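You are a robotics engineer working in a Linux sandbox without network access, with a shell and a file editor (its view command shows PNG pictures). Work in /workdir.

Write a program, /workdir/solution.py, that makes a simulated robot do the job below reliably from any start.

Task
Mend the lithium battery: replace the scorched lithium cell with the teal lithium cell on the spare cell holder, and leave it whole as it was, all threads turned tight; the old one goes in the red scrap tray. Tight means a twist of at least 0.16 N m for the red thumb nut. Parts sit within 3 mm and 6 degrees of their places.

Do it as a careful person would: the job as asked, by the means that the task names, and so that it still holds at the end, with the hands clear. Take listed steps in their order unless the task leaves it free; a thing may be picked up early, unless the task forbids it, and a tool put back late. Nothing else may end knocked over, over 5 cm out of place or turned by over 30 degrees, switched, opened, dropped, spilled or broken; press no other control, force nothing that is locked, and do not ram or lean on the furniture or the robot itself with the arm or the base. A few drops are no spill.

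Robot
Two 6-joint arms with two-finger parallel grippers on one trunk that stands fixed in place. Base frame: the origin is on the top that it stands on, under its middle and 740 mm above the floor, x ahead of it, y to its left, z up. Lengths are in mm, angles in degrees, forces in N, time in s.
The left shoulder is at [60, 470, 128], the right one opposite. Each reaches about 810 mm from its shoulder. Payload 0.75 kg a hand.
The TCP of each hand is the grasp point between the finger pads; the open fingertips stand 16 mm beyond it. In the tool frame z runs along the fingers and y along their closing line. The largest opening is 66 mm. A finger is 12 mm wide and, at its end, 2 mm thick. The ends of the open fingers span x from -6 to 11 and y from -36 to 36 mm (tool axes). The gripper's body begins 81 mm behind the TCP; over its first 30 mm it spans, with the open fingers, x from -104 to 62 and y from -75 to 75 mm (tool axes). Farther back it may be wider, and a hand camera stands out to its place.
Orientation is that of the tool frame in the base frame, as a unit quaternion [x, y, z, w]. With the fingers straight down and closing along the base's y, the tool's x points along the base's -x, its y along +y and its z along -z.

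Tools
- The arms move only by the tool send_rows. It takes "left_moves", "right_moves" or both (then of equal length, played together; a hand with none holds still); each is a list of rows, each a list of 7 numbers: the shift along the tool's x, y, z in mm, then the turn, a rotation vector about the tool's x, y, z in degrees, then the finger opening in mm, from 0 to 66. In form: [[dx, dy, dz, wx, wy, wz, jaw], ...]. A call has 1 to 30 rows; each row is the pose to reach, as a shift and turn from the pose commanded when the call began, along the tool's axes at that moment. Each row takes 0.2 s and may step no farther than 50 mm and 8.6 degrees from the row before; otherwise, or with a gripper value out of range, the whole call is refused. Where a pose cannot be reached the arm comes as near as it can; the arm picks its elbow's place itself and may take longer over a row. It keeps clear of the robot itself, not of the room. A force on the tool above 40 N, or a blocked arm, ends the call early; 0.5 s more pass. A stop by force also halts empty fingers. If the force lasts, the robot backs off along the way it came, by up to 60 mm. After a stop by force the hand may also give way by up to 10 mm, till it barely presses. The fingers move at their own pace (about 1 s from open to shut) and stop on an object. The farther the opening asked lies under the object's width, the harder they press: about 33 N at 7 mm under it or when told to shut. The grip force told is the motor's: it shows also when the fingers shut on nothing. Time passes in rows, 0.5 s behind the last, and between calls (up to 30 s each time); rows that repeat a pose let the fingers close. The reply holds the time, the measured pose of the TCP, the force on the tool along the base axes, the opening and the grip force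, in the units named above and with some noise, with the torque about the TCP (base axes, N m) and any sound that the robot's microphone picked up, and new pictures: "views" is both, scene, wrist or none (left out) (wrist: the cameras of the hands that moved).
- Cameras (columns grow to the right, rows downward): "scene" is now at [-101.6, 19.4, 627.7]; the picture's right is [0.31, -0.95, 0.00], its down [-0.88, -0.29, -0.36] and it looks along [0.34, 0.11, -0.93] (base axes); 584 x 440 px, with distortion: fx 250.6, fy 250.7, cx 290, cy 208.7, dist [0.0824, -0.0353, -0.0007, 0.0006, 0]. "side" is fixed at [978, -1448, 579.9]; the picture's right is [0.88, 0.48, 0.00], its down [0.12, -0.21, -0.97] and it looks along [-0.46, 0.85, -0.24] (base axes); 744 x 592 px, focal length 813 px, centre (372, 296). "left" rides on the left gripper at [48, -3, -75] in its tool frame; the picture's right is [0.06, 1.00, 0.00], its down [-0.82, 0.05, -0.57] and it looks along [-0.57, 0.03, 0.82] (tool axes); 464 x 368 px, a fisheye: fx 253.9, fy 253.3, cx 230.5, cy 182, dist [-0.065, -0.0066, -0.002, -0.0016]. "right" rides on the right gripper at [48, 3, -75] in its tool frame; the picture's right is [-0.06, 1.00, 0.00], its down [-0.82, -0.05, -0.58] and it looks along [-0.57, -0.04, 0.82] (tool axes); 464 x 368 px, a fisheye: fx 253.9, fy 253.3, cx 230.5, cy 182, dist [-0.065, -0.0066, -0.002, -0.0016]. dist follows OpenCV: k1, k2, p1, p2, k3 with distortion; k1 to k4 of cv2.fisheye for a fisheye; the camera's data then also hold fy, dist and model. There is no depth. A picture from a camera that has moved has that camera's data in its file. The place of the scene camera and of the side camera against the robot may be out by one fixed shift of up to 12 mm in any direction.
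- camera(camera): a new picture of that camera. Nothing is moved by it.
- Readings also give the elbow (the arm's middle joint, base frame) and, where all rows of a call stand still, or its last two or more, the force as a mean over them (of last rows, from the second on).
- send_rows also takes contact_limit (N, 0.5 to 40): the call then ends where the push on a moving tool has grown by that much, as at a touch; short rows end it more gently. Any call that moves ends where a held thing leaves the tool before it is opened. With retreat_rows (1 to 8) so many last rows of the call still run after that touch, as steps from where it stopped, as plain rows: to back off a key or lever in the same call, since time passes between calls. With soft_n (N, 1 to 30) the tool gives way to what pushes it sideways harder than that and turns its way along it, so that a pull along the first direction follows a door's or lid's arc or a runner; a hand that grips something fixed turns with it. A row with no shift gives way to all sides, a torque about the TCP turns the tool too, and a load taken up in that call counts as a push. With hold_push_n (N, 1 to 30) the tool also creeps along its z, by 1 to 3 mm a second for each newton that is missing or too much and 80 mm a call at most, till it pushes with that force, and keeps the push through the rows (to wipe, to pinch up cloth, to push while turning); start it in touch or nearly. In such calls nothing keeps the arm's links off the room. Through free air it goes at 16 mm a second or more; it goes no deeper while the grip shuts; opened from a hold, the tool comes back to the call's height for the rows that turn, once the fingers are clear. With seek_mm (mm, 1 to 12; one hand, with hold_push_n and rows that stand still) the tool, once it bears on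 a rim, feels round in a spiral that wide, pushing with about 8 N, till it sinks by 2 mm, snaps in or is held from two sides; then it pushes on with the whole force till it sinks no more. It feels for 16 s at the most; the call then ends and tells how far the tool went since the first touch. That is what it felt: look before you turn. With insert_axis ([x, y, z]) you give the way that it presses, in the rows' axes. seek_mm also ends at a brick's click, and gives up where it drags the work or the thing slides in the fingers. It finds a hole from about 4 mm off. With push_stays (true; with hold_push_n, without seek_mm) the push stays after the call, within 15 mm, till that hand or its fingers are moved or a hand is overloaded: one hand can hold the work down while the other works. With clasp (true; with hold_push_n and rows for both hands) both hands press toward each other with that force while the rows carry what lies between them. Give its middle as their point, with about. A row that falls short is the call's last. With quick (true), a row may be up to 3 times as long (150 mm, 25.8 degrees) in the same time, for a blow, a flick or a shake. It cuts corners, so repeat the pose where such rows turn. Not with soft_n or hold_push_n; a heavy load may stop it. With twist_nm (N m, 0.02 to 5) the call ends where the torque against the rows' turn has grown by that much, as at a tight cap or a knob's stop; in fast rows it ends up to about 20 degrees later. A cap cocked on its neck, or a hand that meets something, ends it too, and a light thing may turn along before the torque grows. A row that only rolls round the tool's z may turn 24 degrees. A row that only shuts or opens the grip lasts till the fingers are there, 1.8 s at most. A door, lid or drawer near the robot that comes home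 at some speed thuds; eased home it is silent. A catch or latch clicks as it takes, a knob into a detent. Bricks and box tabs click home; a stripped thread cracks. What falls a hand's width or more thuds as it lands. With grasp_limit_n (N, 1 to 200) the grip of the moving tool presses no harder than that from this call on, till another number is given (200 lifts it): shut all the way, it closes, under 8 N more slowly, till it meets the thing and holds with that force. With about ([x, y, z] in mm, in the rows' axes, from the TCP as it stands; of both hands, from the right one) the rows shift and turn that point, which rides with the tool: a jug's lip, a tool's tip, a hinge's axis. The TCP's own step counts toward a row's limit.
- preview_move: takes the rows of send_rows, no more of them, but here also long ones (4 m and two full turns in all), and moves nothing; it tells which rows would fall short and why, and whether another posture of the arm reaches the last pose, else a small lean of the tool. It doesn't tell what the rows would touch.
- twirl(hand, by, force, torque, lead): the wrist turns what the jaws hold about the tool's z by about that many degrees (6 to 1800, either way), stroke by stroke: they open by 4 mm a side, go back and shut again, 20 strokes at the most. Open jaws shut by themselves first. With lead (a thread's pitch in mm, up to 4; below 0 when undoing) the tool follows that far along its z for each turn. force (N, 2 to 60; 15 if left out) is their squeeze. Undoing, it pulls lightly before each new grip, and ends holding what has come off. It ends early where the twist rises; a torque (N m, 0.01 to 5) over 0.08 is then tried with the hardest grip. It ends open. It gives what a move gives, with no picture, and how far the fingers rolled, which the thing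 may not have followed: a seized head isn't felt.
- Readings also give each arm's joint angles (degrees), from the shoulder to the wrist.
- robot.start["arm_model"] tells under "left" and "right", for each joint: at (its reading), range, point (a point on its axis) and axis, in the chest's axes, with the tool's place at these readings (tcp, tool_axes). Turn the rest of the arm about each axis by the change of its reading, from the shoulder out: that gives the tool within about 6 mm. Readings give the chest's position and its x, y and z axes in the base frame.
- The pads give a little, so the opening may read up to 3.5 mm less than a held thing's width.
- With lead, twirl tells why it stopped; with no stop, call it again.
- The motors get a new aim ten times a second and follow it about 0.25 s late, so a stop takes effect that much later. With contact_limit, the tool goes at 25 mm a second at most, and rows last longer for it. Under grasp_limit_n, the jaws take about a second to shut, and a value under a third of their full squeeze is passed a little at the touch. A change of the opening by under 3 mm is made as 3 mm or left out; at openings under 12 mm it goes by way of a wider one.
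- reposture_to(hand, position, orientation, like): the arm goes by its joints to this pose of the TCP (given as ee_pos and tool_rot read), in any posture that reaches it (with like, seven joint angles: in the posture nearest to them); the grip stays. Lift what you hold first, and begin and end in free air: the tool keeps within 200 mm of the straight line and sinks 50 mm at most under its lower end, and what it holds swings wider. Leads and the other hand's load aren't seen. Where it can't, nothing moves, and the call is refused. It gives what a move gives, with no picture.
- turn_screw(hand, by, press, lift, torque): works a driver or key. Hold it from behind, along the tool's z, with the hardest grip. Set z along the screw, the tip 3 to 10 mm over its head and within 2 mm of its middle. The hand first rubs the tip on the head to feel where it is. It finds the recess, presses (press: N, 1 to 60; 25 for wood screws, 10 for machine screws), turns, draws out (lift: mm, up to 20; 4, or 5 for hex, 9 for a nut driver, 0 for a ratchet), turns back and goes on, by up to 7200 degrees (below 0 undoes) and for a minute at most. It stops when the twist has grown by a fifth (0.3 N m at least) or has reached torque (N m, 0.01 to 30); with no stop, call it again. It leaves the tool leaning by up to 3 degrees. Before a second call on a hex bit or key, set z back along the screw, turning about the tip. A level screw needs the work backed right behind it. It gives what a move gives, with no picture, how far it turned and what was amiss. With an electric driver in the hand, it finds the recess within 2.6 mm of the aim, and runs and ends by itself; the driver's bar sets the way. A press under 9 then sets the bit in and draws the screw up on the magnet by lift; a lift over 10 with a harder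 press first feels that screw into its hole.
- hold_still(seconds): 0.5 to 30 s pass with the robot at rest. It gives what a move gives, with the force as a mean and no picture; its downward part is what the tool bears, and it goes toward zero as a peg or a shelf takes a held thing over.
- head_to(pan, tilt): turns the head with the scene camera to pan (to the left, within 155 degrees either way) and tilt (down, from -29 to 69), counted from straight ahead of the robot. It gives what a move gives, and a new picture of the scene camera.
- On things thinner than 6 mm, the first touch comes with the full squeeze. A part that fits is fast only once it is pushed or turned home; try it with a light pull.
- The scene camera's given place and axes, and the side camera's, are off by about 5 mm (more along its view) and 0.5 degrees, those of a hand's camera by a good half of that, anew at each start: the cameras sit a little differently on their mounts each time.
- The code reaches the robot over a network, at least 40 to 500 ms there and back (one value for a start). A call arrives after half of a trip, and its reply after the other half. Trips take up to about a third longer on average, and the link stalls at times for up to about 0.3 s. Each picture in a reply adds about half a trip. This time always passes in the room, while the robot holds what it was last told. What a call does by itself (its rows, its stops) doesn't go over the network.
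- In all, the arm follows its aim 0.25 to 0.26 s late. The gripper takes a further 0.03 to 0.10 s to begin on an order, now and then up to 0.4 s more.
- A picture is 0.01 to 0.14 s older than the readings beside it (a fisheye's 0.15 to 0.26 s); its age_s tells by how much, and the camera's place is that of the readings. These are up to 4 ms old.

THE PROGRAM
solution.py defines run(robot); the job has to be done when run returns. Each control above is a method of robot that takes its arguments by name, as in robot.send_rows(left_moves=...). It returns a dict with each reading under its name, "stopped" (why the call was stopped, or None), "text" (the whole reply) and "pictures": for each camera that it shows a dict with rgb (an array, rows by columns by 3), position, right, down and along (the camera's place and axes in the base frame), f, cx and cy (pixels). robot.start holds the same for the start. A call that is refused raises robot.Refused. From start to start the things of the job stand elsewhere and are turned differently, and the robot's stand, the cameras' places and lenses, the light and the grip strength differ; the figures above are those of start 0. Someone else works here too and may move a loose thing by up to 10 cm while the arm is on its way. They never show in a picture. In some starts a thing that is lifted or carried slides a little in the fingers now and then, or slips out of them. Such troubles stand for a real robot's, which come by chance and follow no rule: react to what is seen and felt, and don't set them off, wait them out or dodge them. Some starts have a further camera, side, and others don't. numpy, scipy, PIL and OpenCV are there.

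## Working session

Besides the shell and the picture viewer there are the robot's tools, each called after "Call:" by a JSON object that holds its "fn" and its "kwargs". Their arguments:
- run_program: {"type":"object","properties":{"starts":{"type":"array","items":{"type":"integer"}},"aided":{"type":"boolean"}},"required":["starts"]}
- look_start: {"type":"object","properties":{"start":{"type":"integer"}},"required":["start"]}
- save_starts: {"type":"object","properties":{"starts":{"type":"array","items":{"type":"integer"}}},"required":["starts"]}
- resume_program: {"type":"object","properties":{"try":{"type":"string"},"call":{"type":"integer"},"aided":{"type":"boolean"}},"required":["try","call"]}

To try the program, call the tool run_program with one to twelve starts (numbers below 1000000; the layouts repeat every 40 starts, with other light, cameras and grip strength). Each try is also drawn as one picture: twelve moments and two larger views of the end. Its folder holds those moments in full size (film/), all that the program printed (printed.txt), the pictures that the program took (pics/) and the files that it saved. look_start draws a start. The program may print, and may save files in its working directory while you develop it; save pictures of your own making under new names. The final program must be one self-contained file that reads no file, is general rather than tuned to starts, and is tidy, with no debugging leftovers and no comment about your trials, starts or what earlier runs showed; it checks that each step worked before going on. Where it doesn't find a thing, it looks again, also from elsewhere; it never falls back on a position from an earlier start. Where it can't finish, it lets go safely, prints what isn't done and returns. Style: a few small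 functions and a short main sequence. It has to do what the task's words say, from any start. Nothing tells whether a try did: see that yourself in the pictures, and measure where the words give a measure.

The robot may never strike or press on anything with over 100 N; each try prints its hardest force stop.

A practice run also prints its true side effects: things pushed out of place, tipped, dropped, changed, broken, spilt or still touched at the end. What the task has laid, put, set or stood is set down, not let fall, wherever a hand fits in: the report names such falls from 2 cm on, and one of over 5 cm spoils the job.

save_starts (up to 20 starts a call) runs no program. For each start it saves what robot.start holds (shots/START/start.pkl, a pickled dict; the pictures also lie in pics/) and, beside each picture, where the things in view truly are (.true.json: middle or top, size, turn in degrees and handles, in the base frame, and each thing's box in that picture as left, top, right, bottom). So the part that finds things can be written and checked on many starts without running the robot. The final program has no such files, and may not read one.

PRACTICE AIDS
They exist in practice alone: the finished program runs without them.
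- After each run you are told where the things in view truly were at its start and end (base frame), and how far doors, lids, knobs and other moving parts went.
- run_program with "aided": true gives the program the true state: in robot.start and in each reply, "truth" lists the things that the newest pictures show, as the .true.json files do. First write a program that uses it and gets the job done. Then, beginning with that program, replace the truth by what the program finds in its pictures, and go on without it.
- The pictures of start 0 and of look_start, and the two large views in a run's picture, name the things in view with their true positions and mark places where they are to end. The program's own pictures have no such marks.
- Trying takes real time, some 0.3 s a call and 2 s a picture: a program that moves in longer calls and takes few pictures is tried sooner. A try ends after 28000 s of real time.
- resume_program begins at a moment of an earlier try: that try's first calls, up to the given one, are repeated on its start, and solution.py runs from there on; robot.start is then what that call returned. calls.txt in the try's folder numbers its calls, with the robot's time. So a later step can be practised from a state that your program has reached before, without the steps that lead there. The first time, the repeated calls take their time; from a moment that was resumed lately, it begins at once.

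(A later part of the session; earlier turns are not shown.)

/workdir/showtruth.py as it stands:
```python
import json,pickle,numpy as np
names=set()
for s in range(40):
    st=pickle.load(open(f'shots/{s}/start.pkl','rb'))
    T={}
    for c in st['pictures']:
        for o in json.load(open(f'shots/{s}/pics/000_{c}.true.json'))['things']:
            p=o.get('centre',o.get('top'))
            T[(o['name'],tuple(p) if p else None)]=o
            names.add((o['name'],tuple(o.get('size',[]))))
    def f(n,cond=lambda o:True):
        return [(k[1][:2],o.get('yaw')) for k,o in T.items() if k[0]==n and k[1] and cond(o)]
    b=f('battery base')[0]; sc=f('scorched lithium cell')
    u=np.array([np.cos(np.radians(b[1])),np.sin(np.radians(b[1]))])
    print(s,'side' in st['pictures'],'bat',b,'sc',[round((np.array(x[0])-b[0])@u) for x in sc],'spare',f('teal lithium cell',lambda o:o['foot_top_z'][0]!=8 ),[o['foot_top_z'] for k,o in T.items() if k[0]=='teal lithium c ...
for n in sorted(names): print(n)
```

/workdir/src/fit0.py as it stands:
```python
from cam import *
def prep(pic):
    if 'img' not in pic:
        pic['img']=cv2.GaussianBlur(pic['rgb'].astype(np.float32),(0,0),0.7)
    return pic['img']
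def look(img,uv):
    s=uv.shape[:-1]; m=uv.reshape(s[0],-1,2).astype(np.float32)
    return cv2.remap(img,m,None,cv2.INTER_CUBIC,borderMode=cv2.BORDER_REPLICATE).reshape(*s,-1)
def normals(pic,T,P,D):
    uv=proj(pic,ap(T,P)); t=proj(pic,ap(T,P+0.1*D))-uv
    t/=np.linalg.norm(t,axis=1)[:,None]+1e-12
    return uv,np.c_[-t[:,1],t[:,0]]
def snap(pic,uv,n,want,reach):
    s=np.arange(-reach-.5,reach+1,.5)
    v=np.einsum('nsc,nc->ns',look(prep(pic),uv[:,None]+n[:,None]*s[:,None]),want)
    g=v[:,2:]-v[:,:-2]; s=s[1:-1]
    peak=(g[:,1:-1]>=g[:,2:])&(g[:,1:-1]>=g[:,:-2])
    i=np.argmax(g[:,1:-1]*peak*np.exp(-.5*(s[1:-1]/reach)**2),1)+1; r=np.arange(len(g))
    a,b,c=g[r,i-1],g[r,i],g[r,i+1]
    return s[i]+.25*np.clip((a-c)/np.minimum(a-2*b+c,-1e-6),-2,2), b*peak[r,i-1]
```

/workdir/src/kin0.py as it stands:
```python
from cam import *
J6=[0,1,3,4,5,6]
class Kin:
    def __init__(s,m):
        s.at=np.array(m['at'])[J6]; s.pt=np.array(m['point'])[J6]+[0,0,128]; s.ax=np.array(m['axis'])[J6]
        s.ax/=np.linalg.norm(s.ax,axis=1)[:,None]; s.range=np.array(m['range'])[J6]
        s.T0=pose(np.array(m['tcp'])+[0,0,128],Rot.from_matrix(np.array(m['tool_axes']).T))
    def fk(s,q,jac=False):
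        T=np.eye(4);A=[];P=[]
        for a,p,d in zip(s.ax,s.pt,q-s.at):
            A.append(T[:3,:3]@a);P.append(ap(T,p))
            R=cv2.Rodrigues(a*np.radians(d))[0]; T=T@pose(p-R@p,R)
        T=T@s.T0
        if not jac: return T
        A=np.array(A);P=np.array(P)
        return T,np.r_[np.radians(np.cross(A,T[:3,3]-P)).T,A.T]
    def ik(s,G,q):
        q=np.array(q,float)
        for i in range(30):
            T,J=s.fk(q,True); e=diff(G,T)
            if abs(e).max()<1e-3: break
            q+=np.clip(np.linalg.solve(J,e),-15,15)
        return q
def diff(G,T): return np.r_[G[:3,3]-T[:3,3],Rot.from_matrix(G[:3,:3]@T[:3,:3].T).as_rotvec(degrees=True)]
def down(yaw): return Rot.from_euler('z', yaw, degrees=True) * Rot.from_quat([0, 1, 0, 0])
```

```bash
cd /workdir && cat src/fit1.py src/bundle.py src/exp2.py src/rec.py mk.py mont.py
```

```text
from fit0 import *
from kin0 import *
TABLE=(135,170,125); GREY=(125,120,115); DARK=(60,57,55); RED=(220,45,35); BLACK=(35,30,30); TEAL=(20,150,150)
def box(x,y,z0,z1,a,b,c): return [0,x,y,(z0+z1)/2,a/2,b/2,(z1-z0)/2,*c]
def cyl(x,y,z0,z1,d,c): return [1,x,y,(z0+z1)/2,d/2,d/2,(z1-z0)/2,*c]
def cast(S,T,v):
    Ti=inv(T); o=Ti[:3,3]-S[:,1:4]; d=(v@Ti[:3,:3].T)[:,None]+1e-9; h=S[:,4:7]
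    lo,hi=(-o-h*np.sign(d))/d,(-o+h*np.sign(d))/d
    a=(d[...,:2]**2).sum(-1); b=(d[...,:2]*o[:,:2]).sum(-1); q=b*b-a*((o[:,:2]**2).sum(-1)-h[:,0]**2)
    root=np.sqrt(abs(q))*np.sign(q); rnd=S[:,0]>0
    side=np.where(rnd,(-b-root)/a,lo[...,:2].max(-1)); out=np.where(rnd,(-b+root)/a,hi[...,:2].min(-1))
    t=np.maximum(side,lo[...,2]); t[(t>np.minimum(out,hi[...,2]))|(t<0)]=1e4
    i=t.argmin(1); r=np.arange(len(v))
    return t[r,i],S[i,7:10]*np.where(side[r,i]>lo[r,i,2],.7,1)[:,None]
def paint(bodies,v):
    t=np.full(len(v),9e3); c=np.tile(np.array(TABLE,float),(len(v),1))
    for S,T in bodies:
        t1,c1=cast(S,T,v); c[t1<t]=c1[t1<t]; t=np.minimum(t,t1)
    return t,c
def outline(S,eye,gap=2.5):
    P=[];D=[];I=[]
    def line(a,b,k):
        n=int(np.linalg.norm(b-a)/gap)
        if n: P.append(a+(np.arange(n)[:,None]+.5)/n*(b-a)); D.append(np.tile((b-a)/np.linalg.norm(b-a),(n,1))); I.append([k]*n)
    for k,s in enumerate(S):
        c,h=s[1:4],s[4:7]; zs=(1,-1) if h[2]>.3 else (1,)
        if s[0]:
            t=np.linspace(0,2*np.pi,max(10,int(8*h[0]/gap)),endpoint=False); ring=np.c_[np.cos(t),np.sin(t),0*t]
            for z in zs: P.append(c+ring*h+[0,0,z*h[2]]); D.append(np.cross([0,0,1],ring)); I.append([k]*len(t))
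            e=eye-c; a=np.arccos(min(1,h[0]/np.hypot(*e[:2])))
            up=[np.array([np.cos(t),np.sin(t),0]) for t in np.arctan2(e[1],e[0])+np.array([a,-a])]
        else:
            up=np.array([[1,1,0],[1,-1,0],[-1,-1,0],[-1,1,0]])
            for z in zs:
                for i in range(4): line(c+h*(up[i]+[0,0,z]),c+h*(up[i-1]+[0,0,z]),k)
        for u in up: line(c+h*(u-[0,0,1]),c+h*(u+[0,0,1]),k)
    return np.vstack(P),np.vstack(D),np.concatenate(I)
def free_mask(pic,Tt,w):
    m=np.zeros(pic['rgb'].shape[:2],np.uint8)
    cv2.circle(m,(int(pic['cx']),int(pic['cy'])),245,1,-1); m[:3]=m[-3:]=0; m[:,:3]=m[:,-3:]=0
    for k in (1,-1):
        c=np.array([[-18,0,-70],[-2.5,-1,17],[9,-1,18],[9,4,18],[15,11,-7],[18,32,-25],[22,60,-50],[-10,60,-70],[-18,0,-70]])+[0,w/2,0]
        P=np.vstack([np.linspace(a,b,6) for a,b in zip(c,c[1:])])*[1,k,1]
        uv=proj(pic,ap(Tt,P)); cv2.fillPoly(m,[cv2.convexHull(np.r_[uv[:30],[[230+k*400,uv[30,1]],[230+k*400,500],[uv[0,0],500]]].astype(np.int32))],0)
    return m
def samples(pic,S,T,mask,others=()):
    P,D,I=outline(S,inv(T)[:3,3]); Q=ap(T,P); dist=np.linalg.norm(Q,axis=1); uv,n=normals(pic,T,P,D)
    ij=np.clip(np.round(uv).astype(int),0,np.array(mask.shape[::-1])-1); ok=(mask[ij[:,1],ij[:,0]]>0)&(Q[:,2]>10)
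    bodies=[(S,T),*others]
    ok[ok]=paint(bodies,Q[ok]/dist[ok,None])[0]>dist[ok]-.5
    P,D,I,uv,n=P[ok],D[ok],I[ok],uv[ok],n[ok]
    if not len(P): return P,D,P,I
    c=paint(bodies,rays(pic,uv+n))[1]-paint(bodies,rays(pic,uv-n))[1]
    c-=.5*c.mean(1,keepdims=True); k=np.linalg.norm(c,axis=1); ok=k>15
    return P[ok],D[ok],c[ok]/k[ok,None],I[ok]
def refine(pic,S,T0,mask,sig,T=None,others=(),reaches=(8,5,3,2)):
    v=np.zeros(6) if T is None else lg(inv(T0)@T)
    for reach in reaches:
        T=T0@ex(v); P,D,want,I=samples(pic,S,T,mask,others); uv,n=normals(pic,T,P,D)
        s,g=snap(pic,uv,n,want,reach); goal=uv+s[:,None]*n; w=np.clip((g-3)/10,0,1)
        f=lambda v:((proj(pic,ap(T0@ex(v),P))-goal)*n).sum(1)
        for it in range(4):
            r=f(v); J=np.stack([(f(v+e*.01)-r)/.01 for e in np.eye(6)],1); k=w/(1+(r/(reach/4))**2)/4
            H=J.T@(J*k[:,None])+np.diag(1/np.square(sig)); v=v-np.linalg.solve(H,J.T@(k*r)+v/np.square(sig))
    r=f(v)
    return T0@ex(v),dict(P=P,r=r,w=w,n=n,I=I,H=H,goal=goal,q=np.mean(w*(abs(r)<1)))
def search(pic,S,T,mask,moves,others=()):
    P,D,want,I=samples(pic,S,T,mask,others); k=slice(None,None,max(1,len(P)//200)); P,D,want=P[k],D[k],want[k]
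    uv,n=normals(pic,T,P,D); img=cv2.GaussianBlur(prep(pic),(0,0),1.2)
    M=np.array([T@m for m in moves]); u=proj(pic,P@M[:,:3,:3].transpose(0,2,1)+M[:,None,:3,3])
    g=((look(img,u+2*n)-look(img,u-2*n))*want).sum(-1)
    return M[np.clip(g,-10,30).mean(1).argmax()]
def show(pic,T,info,s=2):
    img=draw(pic,T,[],s)
    for u,r,w in zip(proj(pic,ap(T,info['P'])),info['r'],info['w']):
        cv2.circle(img,tuple(np.round(((u+.5)*s-.5)*16).astype(int)),14,(0,255,255) if w>.5 and abs(r)<1 else (255,0,255),-1,cv2.LINE_AA,4)
    return img
HOOD=[box(0,0,60,96,154,42,GREY)]+[box(7*i,0,96,96.2,2,24,BLACK) for i in range(-5,6)]
NUTS=[s for x in (-60,60) for s in (cyl(x,0,101,109,24,RED),cyl(x,0,109,109.1,5.5,BLACK))]
BASE=[box(0,0,0,20,170,70,DARK)]
from fit1 import *
def bundle(views,model,g,rounds=4,reaches=(3,2.5,2,1.5,1.5,1.5),gsig=3.,intr=False,verbose=True):
    # views: list of [pic,T,mask,others,(key)]; model(g,key)->solids
    names=list(g); x=np.array([g[k] for k in names],float); x0=x.copy(); xi=np.zeros(4)
    def pc(pic,xi): return dict(pic,f=pic['f']+xi[0],fy=pic['fy']+xi[0],cx=pic['cx']+xi[1],cy=pic['cy']+xi[2],dist=pic['dist']+[xi[3]*.01,0,0,0])
    for rd in range(rounds):
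        reach=reaches[rd]; obs=[]
        for v in views:
            pic,T,mask,others,key=v; prep(pic); pic=pc(pic,xi); S=np.array(model(dict(zip(names,x)),key))
            P,D,want,I=samples(pic,S,T,mask,others); uv,n=normals(pic,T,P,D); s,gr=snap(pic,uv,n,want,reach)
            obs.append(((P-S[I,1:4])/S[I,4:7],I,uv+s[:,None]*n,n,np.clip((gr-3)/10,0,1)))
        for it in range(3):
            m=len(x)+4; Hs=np.diag(np.r_[np.full(len(x),1/gsig**2),np.full(4,1e-2 if intr else 1e8)]); bs=Hs@np.r_[x-x0,xi]; back=[];R=[];cache={}
            for v,(U,I,goal,n,w) in zip(views,obs):
                key=v[4]
                if key not in cache: cache[key]=[np.array(model(dict(zip(names,x+e*.01)),key)) for e in np.r_[np.zeros((1,len(x))),np.eye(len(x))]]
                Ss=cache[key]
                f=lambda T,S,xi:((proj(pc(v[0],xi),ap(T,S[I,1:4]+U*S[I,4:7]))-goal)*n).sum(1)
                r=f(v[1],Ss[0],xi); k=w/(1+(r/(reach/4))**2); R.append(r[w>.5])
                A=np.stack([(f(v[1]@ex(e*.01),Ss[0],xi)-r)/.01 for e in np.eye(6)],1)
                B=np.stack([(f(v[1],S,xi)-r)/.01 for S in Ss[1:]]+[(f(v[1],Ss[0],xi+e*.01)-r)/.01 for e in np.eye(4)],1)
                Ai=np.linalg.inv(A.T@(A*k[:,None])+np.eye(6)*.1); AB=A.T@(B*k[:,None]); a=A.T@(k*r)
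                Hs+=B.T@(B*k[:,None])-AB.T@Ai@AB; bs+=B.T@(k*r)-AB.T@Ai@a; back.append((Ai,AB,a))
            dx=-np.linalg.solve(Hs,bs); x+=dx[:-4]; xi+=dx[-4:]
            for v,(Ai,AB,a) in zip(views,back): v[1]=v[1]@ex(-Ai@(a+AB@dx))
        R=np.concatenate(R)
        if verbose and rd in(0,rounds-1): print(' '.join('%s=%.2f'%z for z in zip(names,x)),xi,'med %.3f in %.2f'%(np.median(abs(R)),np.mean(abs(R)<.7)))
    return dict(zip(names,x))
BAND=np.array([.1,.85,.35,.1,.2,.15])
class Arm:
    def __init__(s,robot,side):
        s.r,s.side,s.jaw=robot,side,66; s.K=Kin(robot.start['arm_model'][side]); s.take(robot.start); s.cmd=s.T.copy()
    def take(s,rep):
        s.rep=rep; h=s.side; s.T=pose(rep[h+'_ee_pos'],Rot.from_quat(rep[h+'_tool_rot'])); s.q=s.K.ik(s.T,np.array(rep[h+'_joint angles'])[J6]); return rep
    def send(s,G,hold=0,step=30,**k):
        v=lg(inv(s.cmd)@G); n=int(max(1,np.ceil(np.linalg.norm(v[:3])/step),np.ceil(np.linalg.norm(v[3:])/8)))
        rows=[[*map(float,v*min(1,(i+1)/n)),s.jaw] for i in range(n+hold)]
        s.take(s.r.send_rows(**{s.side+'_moves':rows},**k)); s.cmd=G; s.qc=s.K.ik(G,s.q)
        REC.notes.append((len(REC.log)-1,s.side,s.qc,s.q))
def run(robot):
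    rng=np.random.default_rng(0)
    for side,c in (('right',[200,-150,170]),('left',[150,50,200])):
        a=Arm(robot,side); G=pose(c,down(30 if side=='right' else -30))
        a.send(G)
        for i in range(6): print('hold',diff(a.T,G),a.qc-a.q); a.send(G)
        for mode in (0,1,2):
          for t in range(6):
            G=pose(c+rng.normal(size=3)*(15 if t%2 else 3),G[:3,:3]); qd=a.K.ik(G,a.q); print('mode',mode,'dq',qd-a.q)
            for i in range(4):
                e=qd-a.q
                if mode==0: qc=a.qc+e if i else qd
                elif mode==1: qc=qd+BAND*np.clip(e/.1,-1,1)
                else:
                    lag=a.qc-a.q; qc=qd+np.where(abs(e)<.06,lag*.5,np.where(lag*e>0,np.sign(e)*np.maximum(abs(lag),BAND*.7),np.sign(e)*BAND*.7))
                a.send(a.K.fk(qc)); print('   ',diff(a.T,G),'lag',a.qc-a.q,'e',qd-a.q)
        a.send(pose([300,430*(1 if side=='left' else -1),330],down(0)))

import pickle as _pickle, traceback as _tb
class Recorder:
    def __init__(s, robot):
        s.r, s.start, s.Refused, s.log, s.notes = robot, robot.start, robot.Refused, [], []
        s.npic = 0
        s.log.append(('start', {}, s.lean(robot.start)))
    def lean(s, rep):
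        rep = dict(rep)
        rep['pictures'] = {k: {a: b for a, b in p.items() if a not in ('rgb', 'img')} for k, p in rep.get('pictures', {}).items()}
        return rep
    def __getattr__(s, name):
        def call(**k):
            rep = getattr(s.r, name)(**k)
            s.log.append((name, k, s.lean(rep)))
            return rep
        return call
_run = run
def run(robot):
    global REC
    REC = Recorder(robot)
    try:
        _run(REC)
    except BaseException:
        _tb.print_exc(); print(_tb.format_exc())
    finally:
        _pickle.dump((REC.log, REC.notes), open('log.pkl', 'wb'))
import sys,re
out=''
for f in sys.argv[1:]:
    s=open('/workdir/src/'+f+'.py').read()
    out+=re.sub(r'(?m)^from (cam|fit0|fit1|kin0|base0) import \*\n','',s)
open('/workdir/solution.py','w').write(out)
import sys,cv2,numpy as np,os
def mont(ims,out,cols=3,scale=1.0,labels=None):
    r=[]
    for i,a in enumerate(ims):
        if isinstance(a,str):
            lab=os.path.basename(a)[:-4]; a=cv2.imread(a)
        else: lab=labels[i] if labels else str(i)
        a=cv2.resize(a,None,fx=scale,fy=scale,interpolation=cv2.INTER_CUBIC if scale>1 else cv2.INTER_AREA)
        cv2.putText(a,lab,(5,18),0,0.55,(0,255,255),1); r.append(a)
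    h=max(a.shape[0] for a in r); w=max(a.shape[1] for a in r)
    rows=-(-len(r)//cols); g=np.zeros((rows*h,min(cols,len(r))*w,3),np.uint8)
    for i,a in enumerate(r): g[i//cols*h:i//cols*h+a.shape[0],i%cols*w:i%cols*w+a.shape[1]]=a
    cv2.imwrite(out,g)
if __name__=='__main__':
    mont(sys.argv[3:],'/workdir/v/m.png',int(sys.argv[1]),float(sys.argv[2]))
```

```bash
cd /workdir && cat calfing2.py && cat ana6.py | head -80
```

```text
import sys; sys.path[:0]=['src','.']
from fit0 import *; from mont import mont
from scipy.sparse import lil_matrix
data,C0=pickle.load(open('v/fing.pkl','rb'))
def model(g,w):
    P=[];D=[]
    for k in (1,-1):
        pts=np.array([[g[0],0,-58],[g[1],0,g[6]],[g[2],0,g[6]],[g[2],g[5],g[6]],[g[3],g[4],-10]])
        pts=(pts+[0,w/2,0])*[1,k,1]
        for a,b,n,lo,hi in ((0,1,30,.1,.96),(1,2,12,.15,.85),(3,4,30,.06,1)):
            P.append(pts[a]+np.linspace(lo,hi,n)[:,None]*(pts[b]-pts[a])); D.append(np.tile((pts[b]-pts[a])*k,(n,1))/50)
    return np.vstack(P),np.vstack(D)
g=np.array([-17,-4.5,4.,9,12,1.5,16]); off=np.zeros((80,6))
def T(d,o): return inv(pose(o[:3])@C0[d[1]]@ex(np.r_[0,0,0,o[3:]]))
W=np.ones(3)/3**.5
sg=-1
for d in data[:80]:
    pic=d[0];P,D=model(g,66); img=cv2.GaussianBlur(np.log(pic['rgb'].mean(2).astype(np.float32)+15),(0,0),1.5)
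    best=[]
    for z in (-4,0,4):
        uv,n=normals(pic,T(d,np.r_[0,0,z,0,0,0]),P,D)
        for x in np.arange(-9,9.1,1):
            for y in np.arange(-9,9.1,1):
                u=proj(pic,ap(T(d,np.r_[x,y,z,0,0,0]),P))
                v=look(img,np.stack([u+1.5*n,u-1.5*n],1))[...,0]
                best.append((np.clip(sg*(v[:,0]-v[:,1]),-.5,.5).mean(),x,y,z))
    b=max(best); off[d[3],:3]=b[1:]
print(off.mean(0),off.std(0))
for reach in (4,3,2,1.5):
    obs=[]
    for d in data:
        P,D=model(g,d[2]); uv,n=normals(d[0],T(d,off[d[3]]),P,D)
        s,st=snap(d[0],uv,n,np.tile(sg*W,(len(P),1)),reach); obs.append((uv+s[:,None]*n,n,np.clip((st-4)/15,0,1)))
    N=len(P)
    def res(v):
        g=v[:7];o=v[7:].reshape(-1,6);r=[]
        for d,(u,n,w) in zip(data,obs): r.append(((proj(d[0],ap(T(d,o[d[3]]),model(g,d[2])[0]))-u)*n).sum(1)*w)
        return np.r_[np.concatenate(r),(o/[3,3,3,.3,.3,.3]).ravel()*.7]
    S=lil_matrix((N*len(data)+480,487)); S[:N*len(data),:7]=1
    for i,d in enumerate(data): S[i*N:i*N+N,7+6*d[3]:13+6*d[3]]=1
    for i in range(480): S[N*len(data)+i,7+i]=1
    r=least_squares(res,np.r_[g,off.ravel()],jac_sparsity=S,loss='soft_l1',f_scale=.7,max_nfev=12,x_scale='jac')
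    g=r.x[:7];off=r.x[7:].reshape(-1,6); print(g,np.sqrt(np.mean(r.fun[:N*80]**2)),np.median(abs(r.fun[:N*80])),off.mean(0),off.std(0))
print(off[:12])
ims=[draw(d[0],T(d,off[d[3]]),model(g,d[2])[0].reshape(-1,2,3),2)[180:700,150:790] for d in data[:4]+data[-3:-1]]
mont(ims,'v/m.png',3,.9)
import sys; sys.path[:0]=['src','.']
from kin0 import *
log,notes=pickle.load(open('runs/005_start9/log.pkl','rb'))
print(np.diff([l[2]['time'] for l in log])[:30])
for side in ('right','left'):
    N=[n for n in notes if n[1]==side][:-1]; t=np.array([log[n[0]][2]['time'] for n in N]); qc=np.array([n[2] for n in N]); q=np.array([n[3] for n in N])
    for j in range(6):
        def pred(v):
            b,c,k,a=v; e=qc[1:,j]+c-q[:-1,j]; dt=np.diff(t)
            over=e-np.clip(e,-b,b); ep=qc[:-1,j]+c-q[:-1,j]
            return q[:-1,j]+a*over+k*np.clip(e,-b,b)-q[1:,j]
        r=min((least_squares(pred,[b,np.mean(q[:,j]-qc[:,j]),.1,1],loss='soft_l1',f_scale=.1) for b in (.1,.3,.8)),key=lambda r:r.cost)
        print(side,j,r.x,'rms %.3f'%np.sqrt(np.mean(r.fun**2)),'ac %.2f'%np.corrcoef(r.fun[1:],r.fun[:-1])[0,1])
import matplotlib
```

View /workdir/start0/pics/000_scene.png

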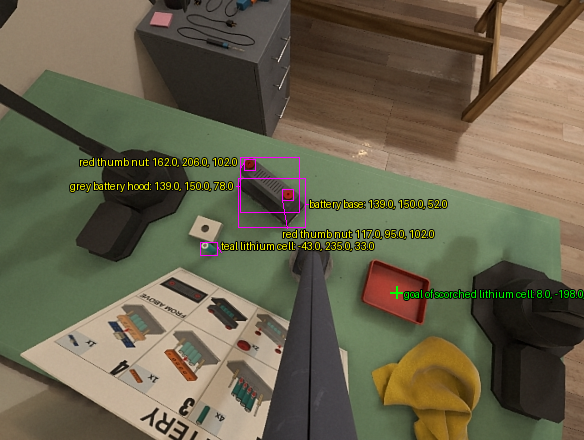

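```bash
cd /workdir && ls runs/003_start2/pics | head -100 && cat runs/003_start2/calls.txt | head -60 && python3 showtruth.py | cut -c1-220
```

```text
000_left.json
000_left.png
000_right.json
000_right.png
000_scene.json
000_scene.png
000_side.json
000_side.png
006_right.json
006_right.png
078_right.json
078_right.png
082_right.json
082_right.png
084_right.json
084_right.png
086_right.json
086_right.png
091_right.json
091_right.png
095_right.json
095_right.png
099_right.json
099_right.png
102_right.json
102_right.png
103_scene.json
103_scene.png
104_side.json
104_side.png
1 2.0 s send_rows
2 3.9 s send_rows
3 4.7 s send_rows
4 5.5 s send_rows
5 5.6 s camera
6 6.5 s send_rows
7 7.3 s send_rows
8 8.1 s send_rows
9 8.9 s send_rows
10 9.8 s send_rows
11 10.6 s send_rows
12 11.4 s send_rows
13 12.2 s send_rows
14 13.1 s send_rows
15 13.9 s send_rows
16 14.7 s send_rows
17 15.5 s send_rows
18 16.3 s send_rows
19 17.2 s send_rows
20 18.0 s send_rows
21 18.8 s send_rows
22 19.6 s send_rows
23 20.4 s send_rows
24 21.3 s send_rows
25 22.1 s send_rows
26 23.0 s send_rows
27 23.8 s send_rows
28 24.6 s send_rows
29 25.5 s send_rows
30 26.3 s send_rows
31 27.1 s send_rows
32 27.9 s send_rows
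33 28.8 s send_rows
34 29.6 s send_rows
35 30.4 s send_rows
36 31.2 s send_rows
37 32.0 s send_rows
38 32.9 s send_rows
39 33.7 s send_rows
40 34.7 s send_rows
41 35.5 s send_rows
42 36.3 s send_rows
43 37.1 s send_rows
44 38.0 s send_rows
45 38.8 s send_rows
46 39.6 s send_rows
47 40.5 s send_rows
48 41.3 s send_rows
49 42.1 s send_rows
50 43.1 s send_rows
51 43.9 s send_rows
52 44.7 s send_rows
53 45.6 s send_rows
54 46.4 s send_rows
55 47.2 s send_rows
56 48.0 s send_rows
57 48.9 s send_rows
58 49.7 s send_rows
59 50.5 s send_rows
60 51.4 s send_rows
0 True bat ((139.0, 150.0), 68.0) sc [11] spare [((-43.0, 235.0), 146.0)] [[0.0, 65.0]] hold [] tray ((8.0, -198.0), 88.0) leaf [] sh [60.0, 470.0, -48.0] [60.0, -470.0, -48.0]
1 True bat ((266.0, -79.0), -112.0) sc [9] spare [((233.0, -273.0), 140.0)] [[0.0, 65.0]] hold [((293.0, -240.0), -96.0)] tray ((241.0, 162.0), -81.0) leaf [((459.0, -59.0), -88.0)] sh [60.0, 470.0, -48.0] [60.0, -470.0,
2 True bat ((164.0, 17.0), -137.0) sc [11] spare [((230.0, -263.0), -94.0)] [[4.0, 69.0]] hold [((230.0, -263.0), -94.0)] tray ((194.0, 197.0), -93.0) leaf [((393.0, -133.0), -93.0)] sh [60.0, 470.0, -48.0] [60.0, -470.0
3 True bat ((188.0, -25.0), -49.0) sc [11] spare [((243.0, -268.0), -115.0)] [[0.0, 65.0]] hold [((268.0, -192.0), -97.0)] tray ((261.0, 230.0), -80.0) leaf [((433.0, -78.0), -97.0)] sh [60.0, 470.0, -48.0] [60.0, -470.0
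4 True bat ((236.0, -119.0), -124.0) sc [11] spare [((188.0, -240.0), -177.0)] [[0.0, 65.0]] hold [((229.0, -309.0), -97.0)] tray ((196.0, 200.0), -85.0) leaf [((463.0, -55.0), -89.0)] sh [60.0, 470.0, -48.0] [60.0, -470
5 True bat ((270.0, 138.0), -74.0) sc [10] spare [((337.0, -74.0), -15.0)] [[0.0, 65.0]] hold [((280.0, -140.0), -106.0)] tray ((249.0, 348.0), -78.0) leaf [((490.0, 42.0), -94.0)] sh [60.0, 470.0, -48.0] [60.0, -470.0, 
6 True bat ((201.0, 75.0), -65.0) sc [10] spare [((218.0, -169.0), 142.0)] [[0.0, 65.0]] hold [] tray ((210.0, 366.0), -94.0) leaf [((411.0, 28.0), -87.0)] sh [60.0, 470.0, -48.0] [60.0, -470.0, -48.0]
7 True bat ((184.0, 53.0), -125.0) sc [11] spare [((252.0, -259.0), -100.0)] [[4.0, 69.0]] hold [((252.0, -259.0), -100.0)] tray ((240.0, 270.0), -90.0) leaf [((432.0, 8.0), -85.0)] sh [60.0, 470.0, -48.0] [60.0, -470.0,
8 True bat ((229.0, 29.0), -49.0) sc [11] spare [((162.0, -230.0), -143.0)] [[0.0, 65.0]] hold [((225.0, -256.0), -115.0)] tray ((195.0, 208.0), -92.0) leaf [((453.0, -51.0), -89.0)] sh [60.0, 470.0, -48.0] [60.0, -470.0
9 True bat ((257.0, 90.0), -43.0) sc [11] spare [((211.0, -175.0), 108.0)] [[0.0, 65.0]] hold [((264.0, -125.0), -92.0)] tray ((271.0, 272.0), -88.0) leaf [] sh [60.0, 470.0, -48.0] [60.0, -470.0, -48.0]
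10 True bat ((240.0, -50.0), -57.0) sc [11] spare [((223.0, -314.0), 178.0)] [[0.0, 18.0]] hold [((220.0, -241.0), -91.0)] tray ((191.0, 199.0), -109.0) leaf [((445.0, -133.0), -93.0)] sh [60.0, 470.0, -48.0] [60.0, -470
11 True bat ((177.0, 66.0), -143.0) sc [11] spare [((207.0, -78.0), 175.0)] [[0.0, 65.0]] hold [((259.0, -151.0), -86.0)] tray ((274.0, 335.0), -104.0) leaf [] sh [60.0, 470.0, -48.0] [60.0, -470.0, -48.0]
12 True bat ((140.0, 20.0), 111.0) sc [11] spare [((-29.0, 221.0), 78.0)] [[4.0, 69.0]] hold [] tray ((8.0, -194.0), 102.0) leaf [] sh [60.0, 470.0, -48.0] [60.0, -470.0, -48.0]
13 True bat ((149.0, 75.0), -128.0) sc [11] spare [((252.0, -136.0), -83.0)] [[0.0, 65.0]] hold [((270.0, -214.0), -76.0)] tray ((251.0, 279.0), -112.0) leaf [((484.0, 20.0), -99.0)] sh [60.0, 470.0, -48.0] [60.0, -470.0
14 True bat ((64.0, -180.0), -142.0) sc [11] spare [((205.0, -316.0), -94.0)] [[4.0, 69.0]] hold [((205.0, -316.0), -94.0)] tray ((190.0, 220.0), -90.0) leaf [((397.0, -80.0), -103.0)] sh [60.0, 470.0, -48.0] [60.0, -470
15 True bat ((170.0, 43.0), -111.0) sc [10] spare [((221.0, -124.0), -146.0)] [[0.0, 65.0]] hold [((203.0, -192.0), -95.0)] tray ((193.0, 309.0), -90.0) leaf [((380.0, 45.0), -94.0)] sh [60.0, 470.0, -48.0] [60.0, -470.0
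16 True bat ((192.0, 38.0), -41.0) sc [11] spare [((286.0, -207.0), -107.0)] [[4.0, 69.0]] hold [((286.0, -207.0), -107.0)] tray ((263.0, 237.0), -78.0) leaf [((505.0, -60.0), -87.0)] sh [60.0, 470.0, -48.0] [60.0, -470.
17 True bat ((194.0, -17.0), -111.0) sc [11] spare [((165.0, -270.0), -71.0)] [[-3.0, 21.0]] hold [((232.0, -283.0), -87.0)] tray ((194.0, 170.0), -105.0) leaf [((425.0, -171.0), -88.0)] sh [60.0, 470.0, -48.0] [60.0, -4
18 True bat ((229.0, 8.0), -94.0) sc [10] spare [((165.0, -230.0), -152.0)] [[0.0, 65.0]] hold [((235.0, -267.0), -79.0)] tray ((200.0, 204.0), -91.0) leaf [((436.0, -106.0), -88.0)] sh [60.0, 470.0, -48.0] [60.0, -470.0
19 True bat ((131.0, 55.0), -91.0) sc [11] spare [((216.0, -260.0), 153.0)] [[0.0, 65.0]] hold [((214.0, -197.0), -93.0)] tray ((201.0, 264.0), -86.0) leaf [] sh [60.0, 470.0, -48.0] [60.0, -470.0, -48.0]
20 True bat ((144.0, -8.0), -117.0) sc [10] spare [((224.0, -352.0), 21.0)] [[-3.0, 21.0]] hold [((207.0, -279.0), -94.0)] tray ((200.0, 179.0), -76.0) leaf [((361.0, -172.0), -86.0)] sh [60.0, 470.0, -48.0] [60.0, -470.
21 True bat ((145.0, 4.0), -97.0) sc [11] spare [((289.0, -201.0), -75.0)] [[0.0, 65.0]] hold [((261.0, -240.0), -73.0)] tray ((248.0, 213.0), -100.0) leaf [((437.0, -65.0), -92.0)] sh [60.0, 470.0, -48.0] [60.0, -470.0,
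22 True bat ((262.0, 71.0), -74.0) sc [10] spare [((271.0, -123.0), -78.0)] [[4.0, 69.0]] hold [((271.0, -123.0), -78.0)] tray ((273.0, 291.0), -97.0) leaf [((440.0, -16.0), -91.0)] sh [60.0, 470.0, -48.0] [60.0, -470.0,
23 True bat ((126.0, 151.0), 63.0) sc [11] spare [((-40.0, 300.0), -14.0)] [[0.0, 65.0]] hold [] tray ((0.0, -163.0), 124.0) leaf [] sh [60.0, 470.0, -48.0] [60.0, -470.0, -48.0]
24 True bat ((135.0, -34.0), 104.0) sc [10] spare [((-43.0, 237.0), -120.0)] [[0.0, 65.0]] hold [] tray ((0.0, -165.0), 82.0) leaf [] sh [60.0, 470.0, -48.0] [60.0, -470.0, -48.0]
25 True bat ((192.0, -96.0), -41.0) sc [11] spare [((206.0, -249.0), -85.0)] [[4.0, 69.0]] hold [((206.0, -249.0), -85.0)] tray ((224.0, 193.0), -84.0) leaf [((419.0, -77.0), -87.0)] sh [60.0, 470.0, -48.0] [60.0, -470.0
26 True bat ((293.0, -73.0), -125.0) sc [10] spare [((268.0, -245.0), -88.0)] [[4.0, 69.0]] hold [((268.0, -245.0), -88.0)] tray ((277.0, 186.0), -94.0) leaf [((499.0, -144.0), -88.0)] sh [60.0, 470.0, -48.0] [60.0, -470
27 True bat ((159.0, 13.0), -118.0) sc [10] spare [((202.0, -209.0), -94.0)] [[4.0, 69.0]] hold [((202.0, -209.0), -94.0)] tray ((195.0, 320.0), -89.0) leaf [((357.0, -77.0), -92.0)] sh [60.0, 470.0, -48.0] [60.0, -470.0
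28 True bat ((159.0, -72.0), -31.0) sc [11] spare [((208.0, -249.0), 144.0)] [[0.0, 65.0]] hold [((250.0, -220.0), -90.0)] tray ((265.0, 213.0), -96.0) leaf [((413.0, -95.0), -84.0)] sh [60.0, 470.0, -48.0] [60.0, -470.0
29 True bat ((125.0, 47.0), -111.0) sc [10] spare [((287.0, -243.0), -109.0)] [[4.0, 69.0]] hold [((287.0, -243.0), -109.0)] tray ((242.0, 297.0), -88.0) leaf [] sh [60.0, 470.0, -48.0] [60.0, -470.0, -48.0]
30 True bat ((133.0, 182.0), 45.0) sc [11] spare [((-3.0, 256.0), 91.0)] [[4.0, 69.0]] hold [] tray ((8.0, -267.0), 84.0) leaf [] sh [60.0, 470.0, -48.0] [60.0, -470.0, -48.0]
31 True bat ((154.0, 49.0), -34.0) sc [11] spare [((261.0, -171.0), 118.0)] [[0.0, 65.0]] hold [((282.0, -255.0), -82.0)] tray ((241.0, 231.0), -77.0) leaf [((454.0, 10.0), -91.0)] sh [60.0, 470.0, -48.0] [60.0, -470.0, 
32 True bat ((187.0, -12.0), -113.0) sc [11] spare [((213.0, -193.0), -79.0)] [[4.0, 69.0]] hold [((213.0, -193.0), -79.0)] tray ((201.0, 320.0), -89.0) leaf [((371.0, 13.0), -89.0)] sh [60.0, 470.0, -48.0] [60.0, -470.0
33 True bat ((181.0, 62.0), -146.0) sc [10] spare [((271.0, -170.0), -136.0)] [[0.0, 65.0]] hold [((283.0, -237.0), -82.0)] tray ((261.0, 232.0), -103.0) leaf [((473.0, 14.0), -93.0)] sh [60.0, 470.0, -48.0] [60.0, -470.
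34 True bat ((204.0, 27.0), -124.0) sc [10] spare [((163.0, -270.0), 41.0)] [[0.0, 65.0]] hold [((238.0, -248.0), -72.0)] tray ((194.0, 254.0), -93.0) leaf [((458.0, -58.0), -90.0)] sh [60.0, 470.0, -48.0] [60.0, -470.0,
35 True bat ((255.0, -25.0), -92.0) sc [11] spare [((283.0, -173.0), -148.0)] [[0.0, 65.0]] hold [((254.0, -244.0), -121.0)] tray ((276.0, 221.0), -87.0) leaf [((469.0, -114.0), -99.0)] sh [60.0, 470.0, -48.0] [60.0, -47
36 True bat ((200.0, -38.0), -69.0) sc [11] spare [((212.0, -288.0), 92.0)] [[0.0, 65.0]] hold [((261.0, -262.0), -92.0)] tray ((251.0, 167.0), -86.0) leaf [((460.0, -123.0), -84.0)] sh [60.0, 470.0, -48.0] [60.0, -470.0
37 True bat ((188.0, 37.0), -55.0) sc [11] spare [((242.0, -129.0), 93.0)] [[0.0, 65.0]] hold [((222.0, -192.0), -75.0)] tray ((213.0, 289.0), -78.0) leaf [((404.0, 63.0), -86.0)] sh [60.0, 470.0, -48.0] [60.0, -470.0, -
38 True bat ((142.0, -76.0), -105.0) sc [10] spare [((269.0, -265.0), 154.0)] [[0.0, 65.0]] hold [((256.0, -216.0), -101.0)] tray ((242.0, 250.0), -85.0) leaf [((416.0, -32.0), -91.0)] sh [60.0, 470.0, -48.0] [60.0, -470
39 True bat ((180.0, 34.0), -129.0) sc [10] spare [((163.0, -241.0), 26.0)] [[0.0, 65.0]] hold [((227.0, -295.0), -87.0)] tray ((196.0, 219.0), -95.0) leaf [((447.0, -81.0), -93.0)] sh [60.0, 470.0, -48.0] [60.0, -470.0,
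('battery base', (174.0, 74.0, 104.0))
('battery leaflet', (420.0, 193.0, 265.0))
('grey battery hood', (154.0, 42.0, 36.0))
('red scrap tray', (124.0, 94.0))
('red scrap tray', (130.0, 100.0, 28.0))
('red thumb nut', (24.0, 24.0, 13.0))
('scorched lithium cell', (18.0, 18.0, 65.0))
('spare cell holder', (64.0, 52.0, 22.0))
('teal lithium cell', (18.0, 18.0, 65.0))
('yellow polishing cloth', ())
```

```bash
cd /workdir && ls runs/004_start18/pics | grep png | tr '\n' ' ' && python3 mont.py 3 1.3 runs/003_start2/pics/078_right.png runs/003_start2/pics/082_right.png runs/003_start2/pics/086_right.png runs/003_start2/pics/095_right.png runs/003_start2/pics/102_right.png runs/003_start2/pics/103_scene.png; python3 - <<'E'
import pickle
d=pickle.load(open('/workdir/shots/2/start.pkl','rb'))
print(d['text'][:1500]); print(d['arm_model']['right'])
E
```

```text
000_left.png 000_right.png 000_scene.png 000_side.png 004_right.png 006_right.png 009_right.png 011_right.png 014_right.png 016_right.png 019_right.png 021_right.png 024_right.png 026_right.png 029_right.png 031_right.png 034_right.png 036_right.png 039_right.png 041_right.png 043_right.png 046_right.png 048_right.png 051_right.png 053_right.png 055_right.png 058_right.png 060_right.png 063_right.png 065_right.png 068_right.png 070_right.png 073_right.png 075_right.png 079_left.png 082_left.png 084_left.png 087_left.png 089_left.png 092_left.png 094_left.png 097_left.png 099_left.png 102_left.png 104_left.png 106_left.png 109_left.png 111_left.png 114_left.png 116_left.png 118_left.png 120_left.png 123_left.png 125_left.png 127_left.png 130_left.png 132_left.png 134_left.png 136_left.png 139_left.png 141_left.png 143_left.png 146_left.png 148_left.png time: 0.0
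left_ee_pos: [278.4, 219.3, 331.8]
left_tool_rot: [0.0, 1.0, 0.003, -0.003]
left_wrist_force: [0.1, -0.3, -0.1]
left_moment: [-0.02, -0.04, -0.01]
left_width: 66.0
left_grip_force: 0.0
left_joint angles: [49.0, -1.4, 0.0, 71.5, 0.0, 110.5, 48.9]
left_elbow: [94.1, 429.9, 429.0]
right_ee_pos: [284.7, -56.8, 287.1]
right_tool_rot: [-0.001, 1.0, -0.004, -0.002]
right_wrist_force: [0.8, 1.2, 1.7]
right_moment: [-0.03, 0.03, 0.02]
right_width: 66.0
right_grip_force: 0.1
right_joint angles: [61.5, 29.8, 0.0, 35.0, 0.0, 115.7, 61.4]
right_elbow: [156.1, -293.9, 359.1]
chest position: [-0.1, -0.1, 127.9]
chest axes: [[1.0, 0.0004, 0.0], [-0.0004, 1.0, 0.0], [0.0, 0.0, 1.0]]
head pan, tilt: [1.2, 65.7]
{'at': [61.45, 29.76, 0.0, 35.04, 0.02, 115.71, 61.36], 'range': [[-175.0, 175.0], [-104.0, 70.0], [0.0, 0.0], [2.0, 178.0], [-175.0, 175.0], [-105.0, 126.0], [-175.0, 175.0]], 'point': [[60.0, -470.0, -48.0], [60.0, -470.0, 0.0], [60.0, -470.0, 0.0], [155.9, -293.8, 230.9], [242.4, -134.8, 316.1], [285.6, -55.3, 358.6], [285.1, -56.2, 253.9]], 'axis': [[0.0, 0.0, 1.0], [-0.8784, 0.4779, 0.0], [0.0, 0.0, 0.0], [-0.8784, 0.4779, 0.0], [0.4324, 0.7948, 0.4258], [-0.8785, 0.4778, 0.0003], [-0.0045, -0.0078, -1.0]], 'slides': [False, False, False, False, False, False, False], 'tcp': [284.8, -56.9, 158.9], 'tool_axes': [[-1.0, -0.001, 0.0037], [-0.001, 1.0, -0.0078], [-0.0037, -0.0078, -1.0]]}
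```

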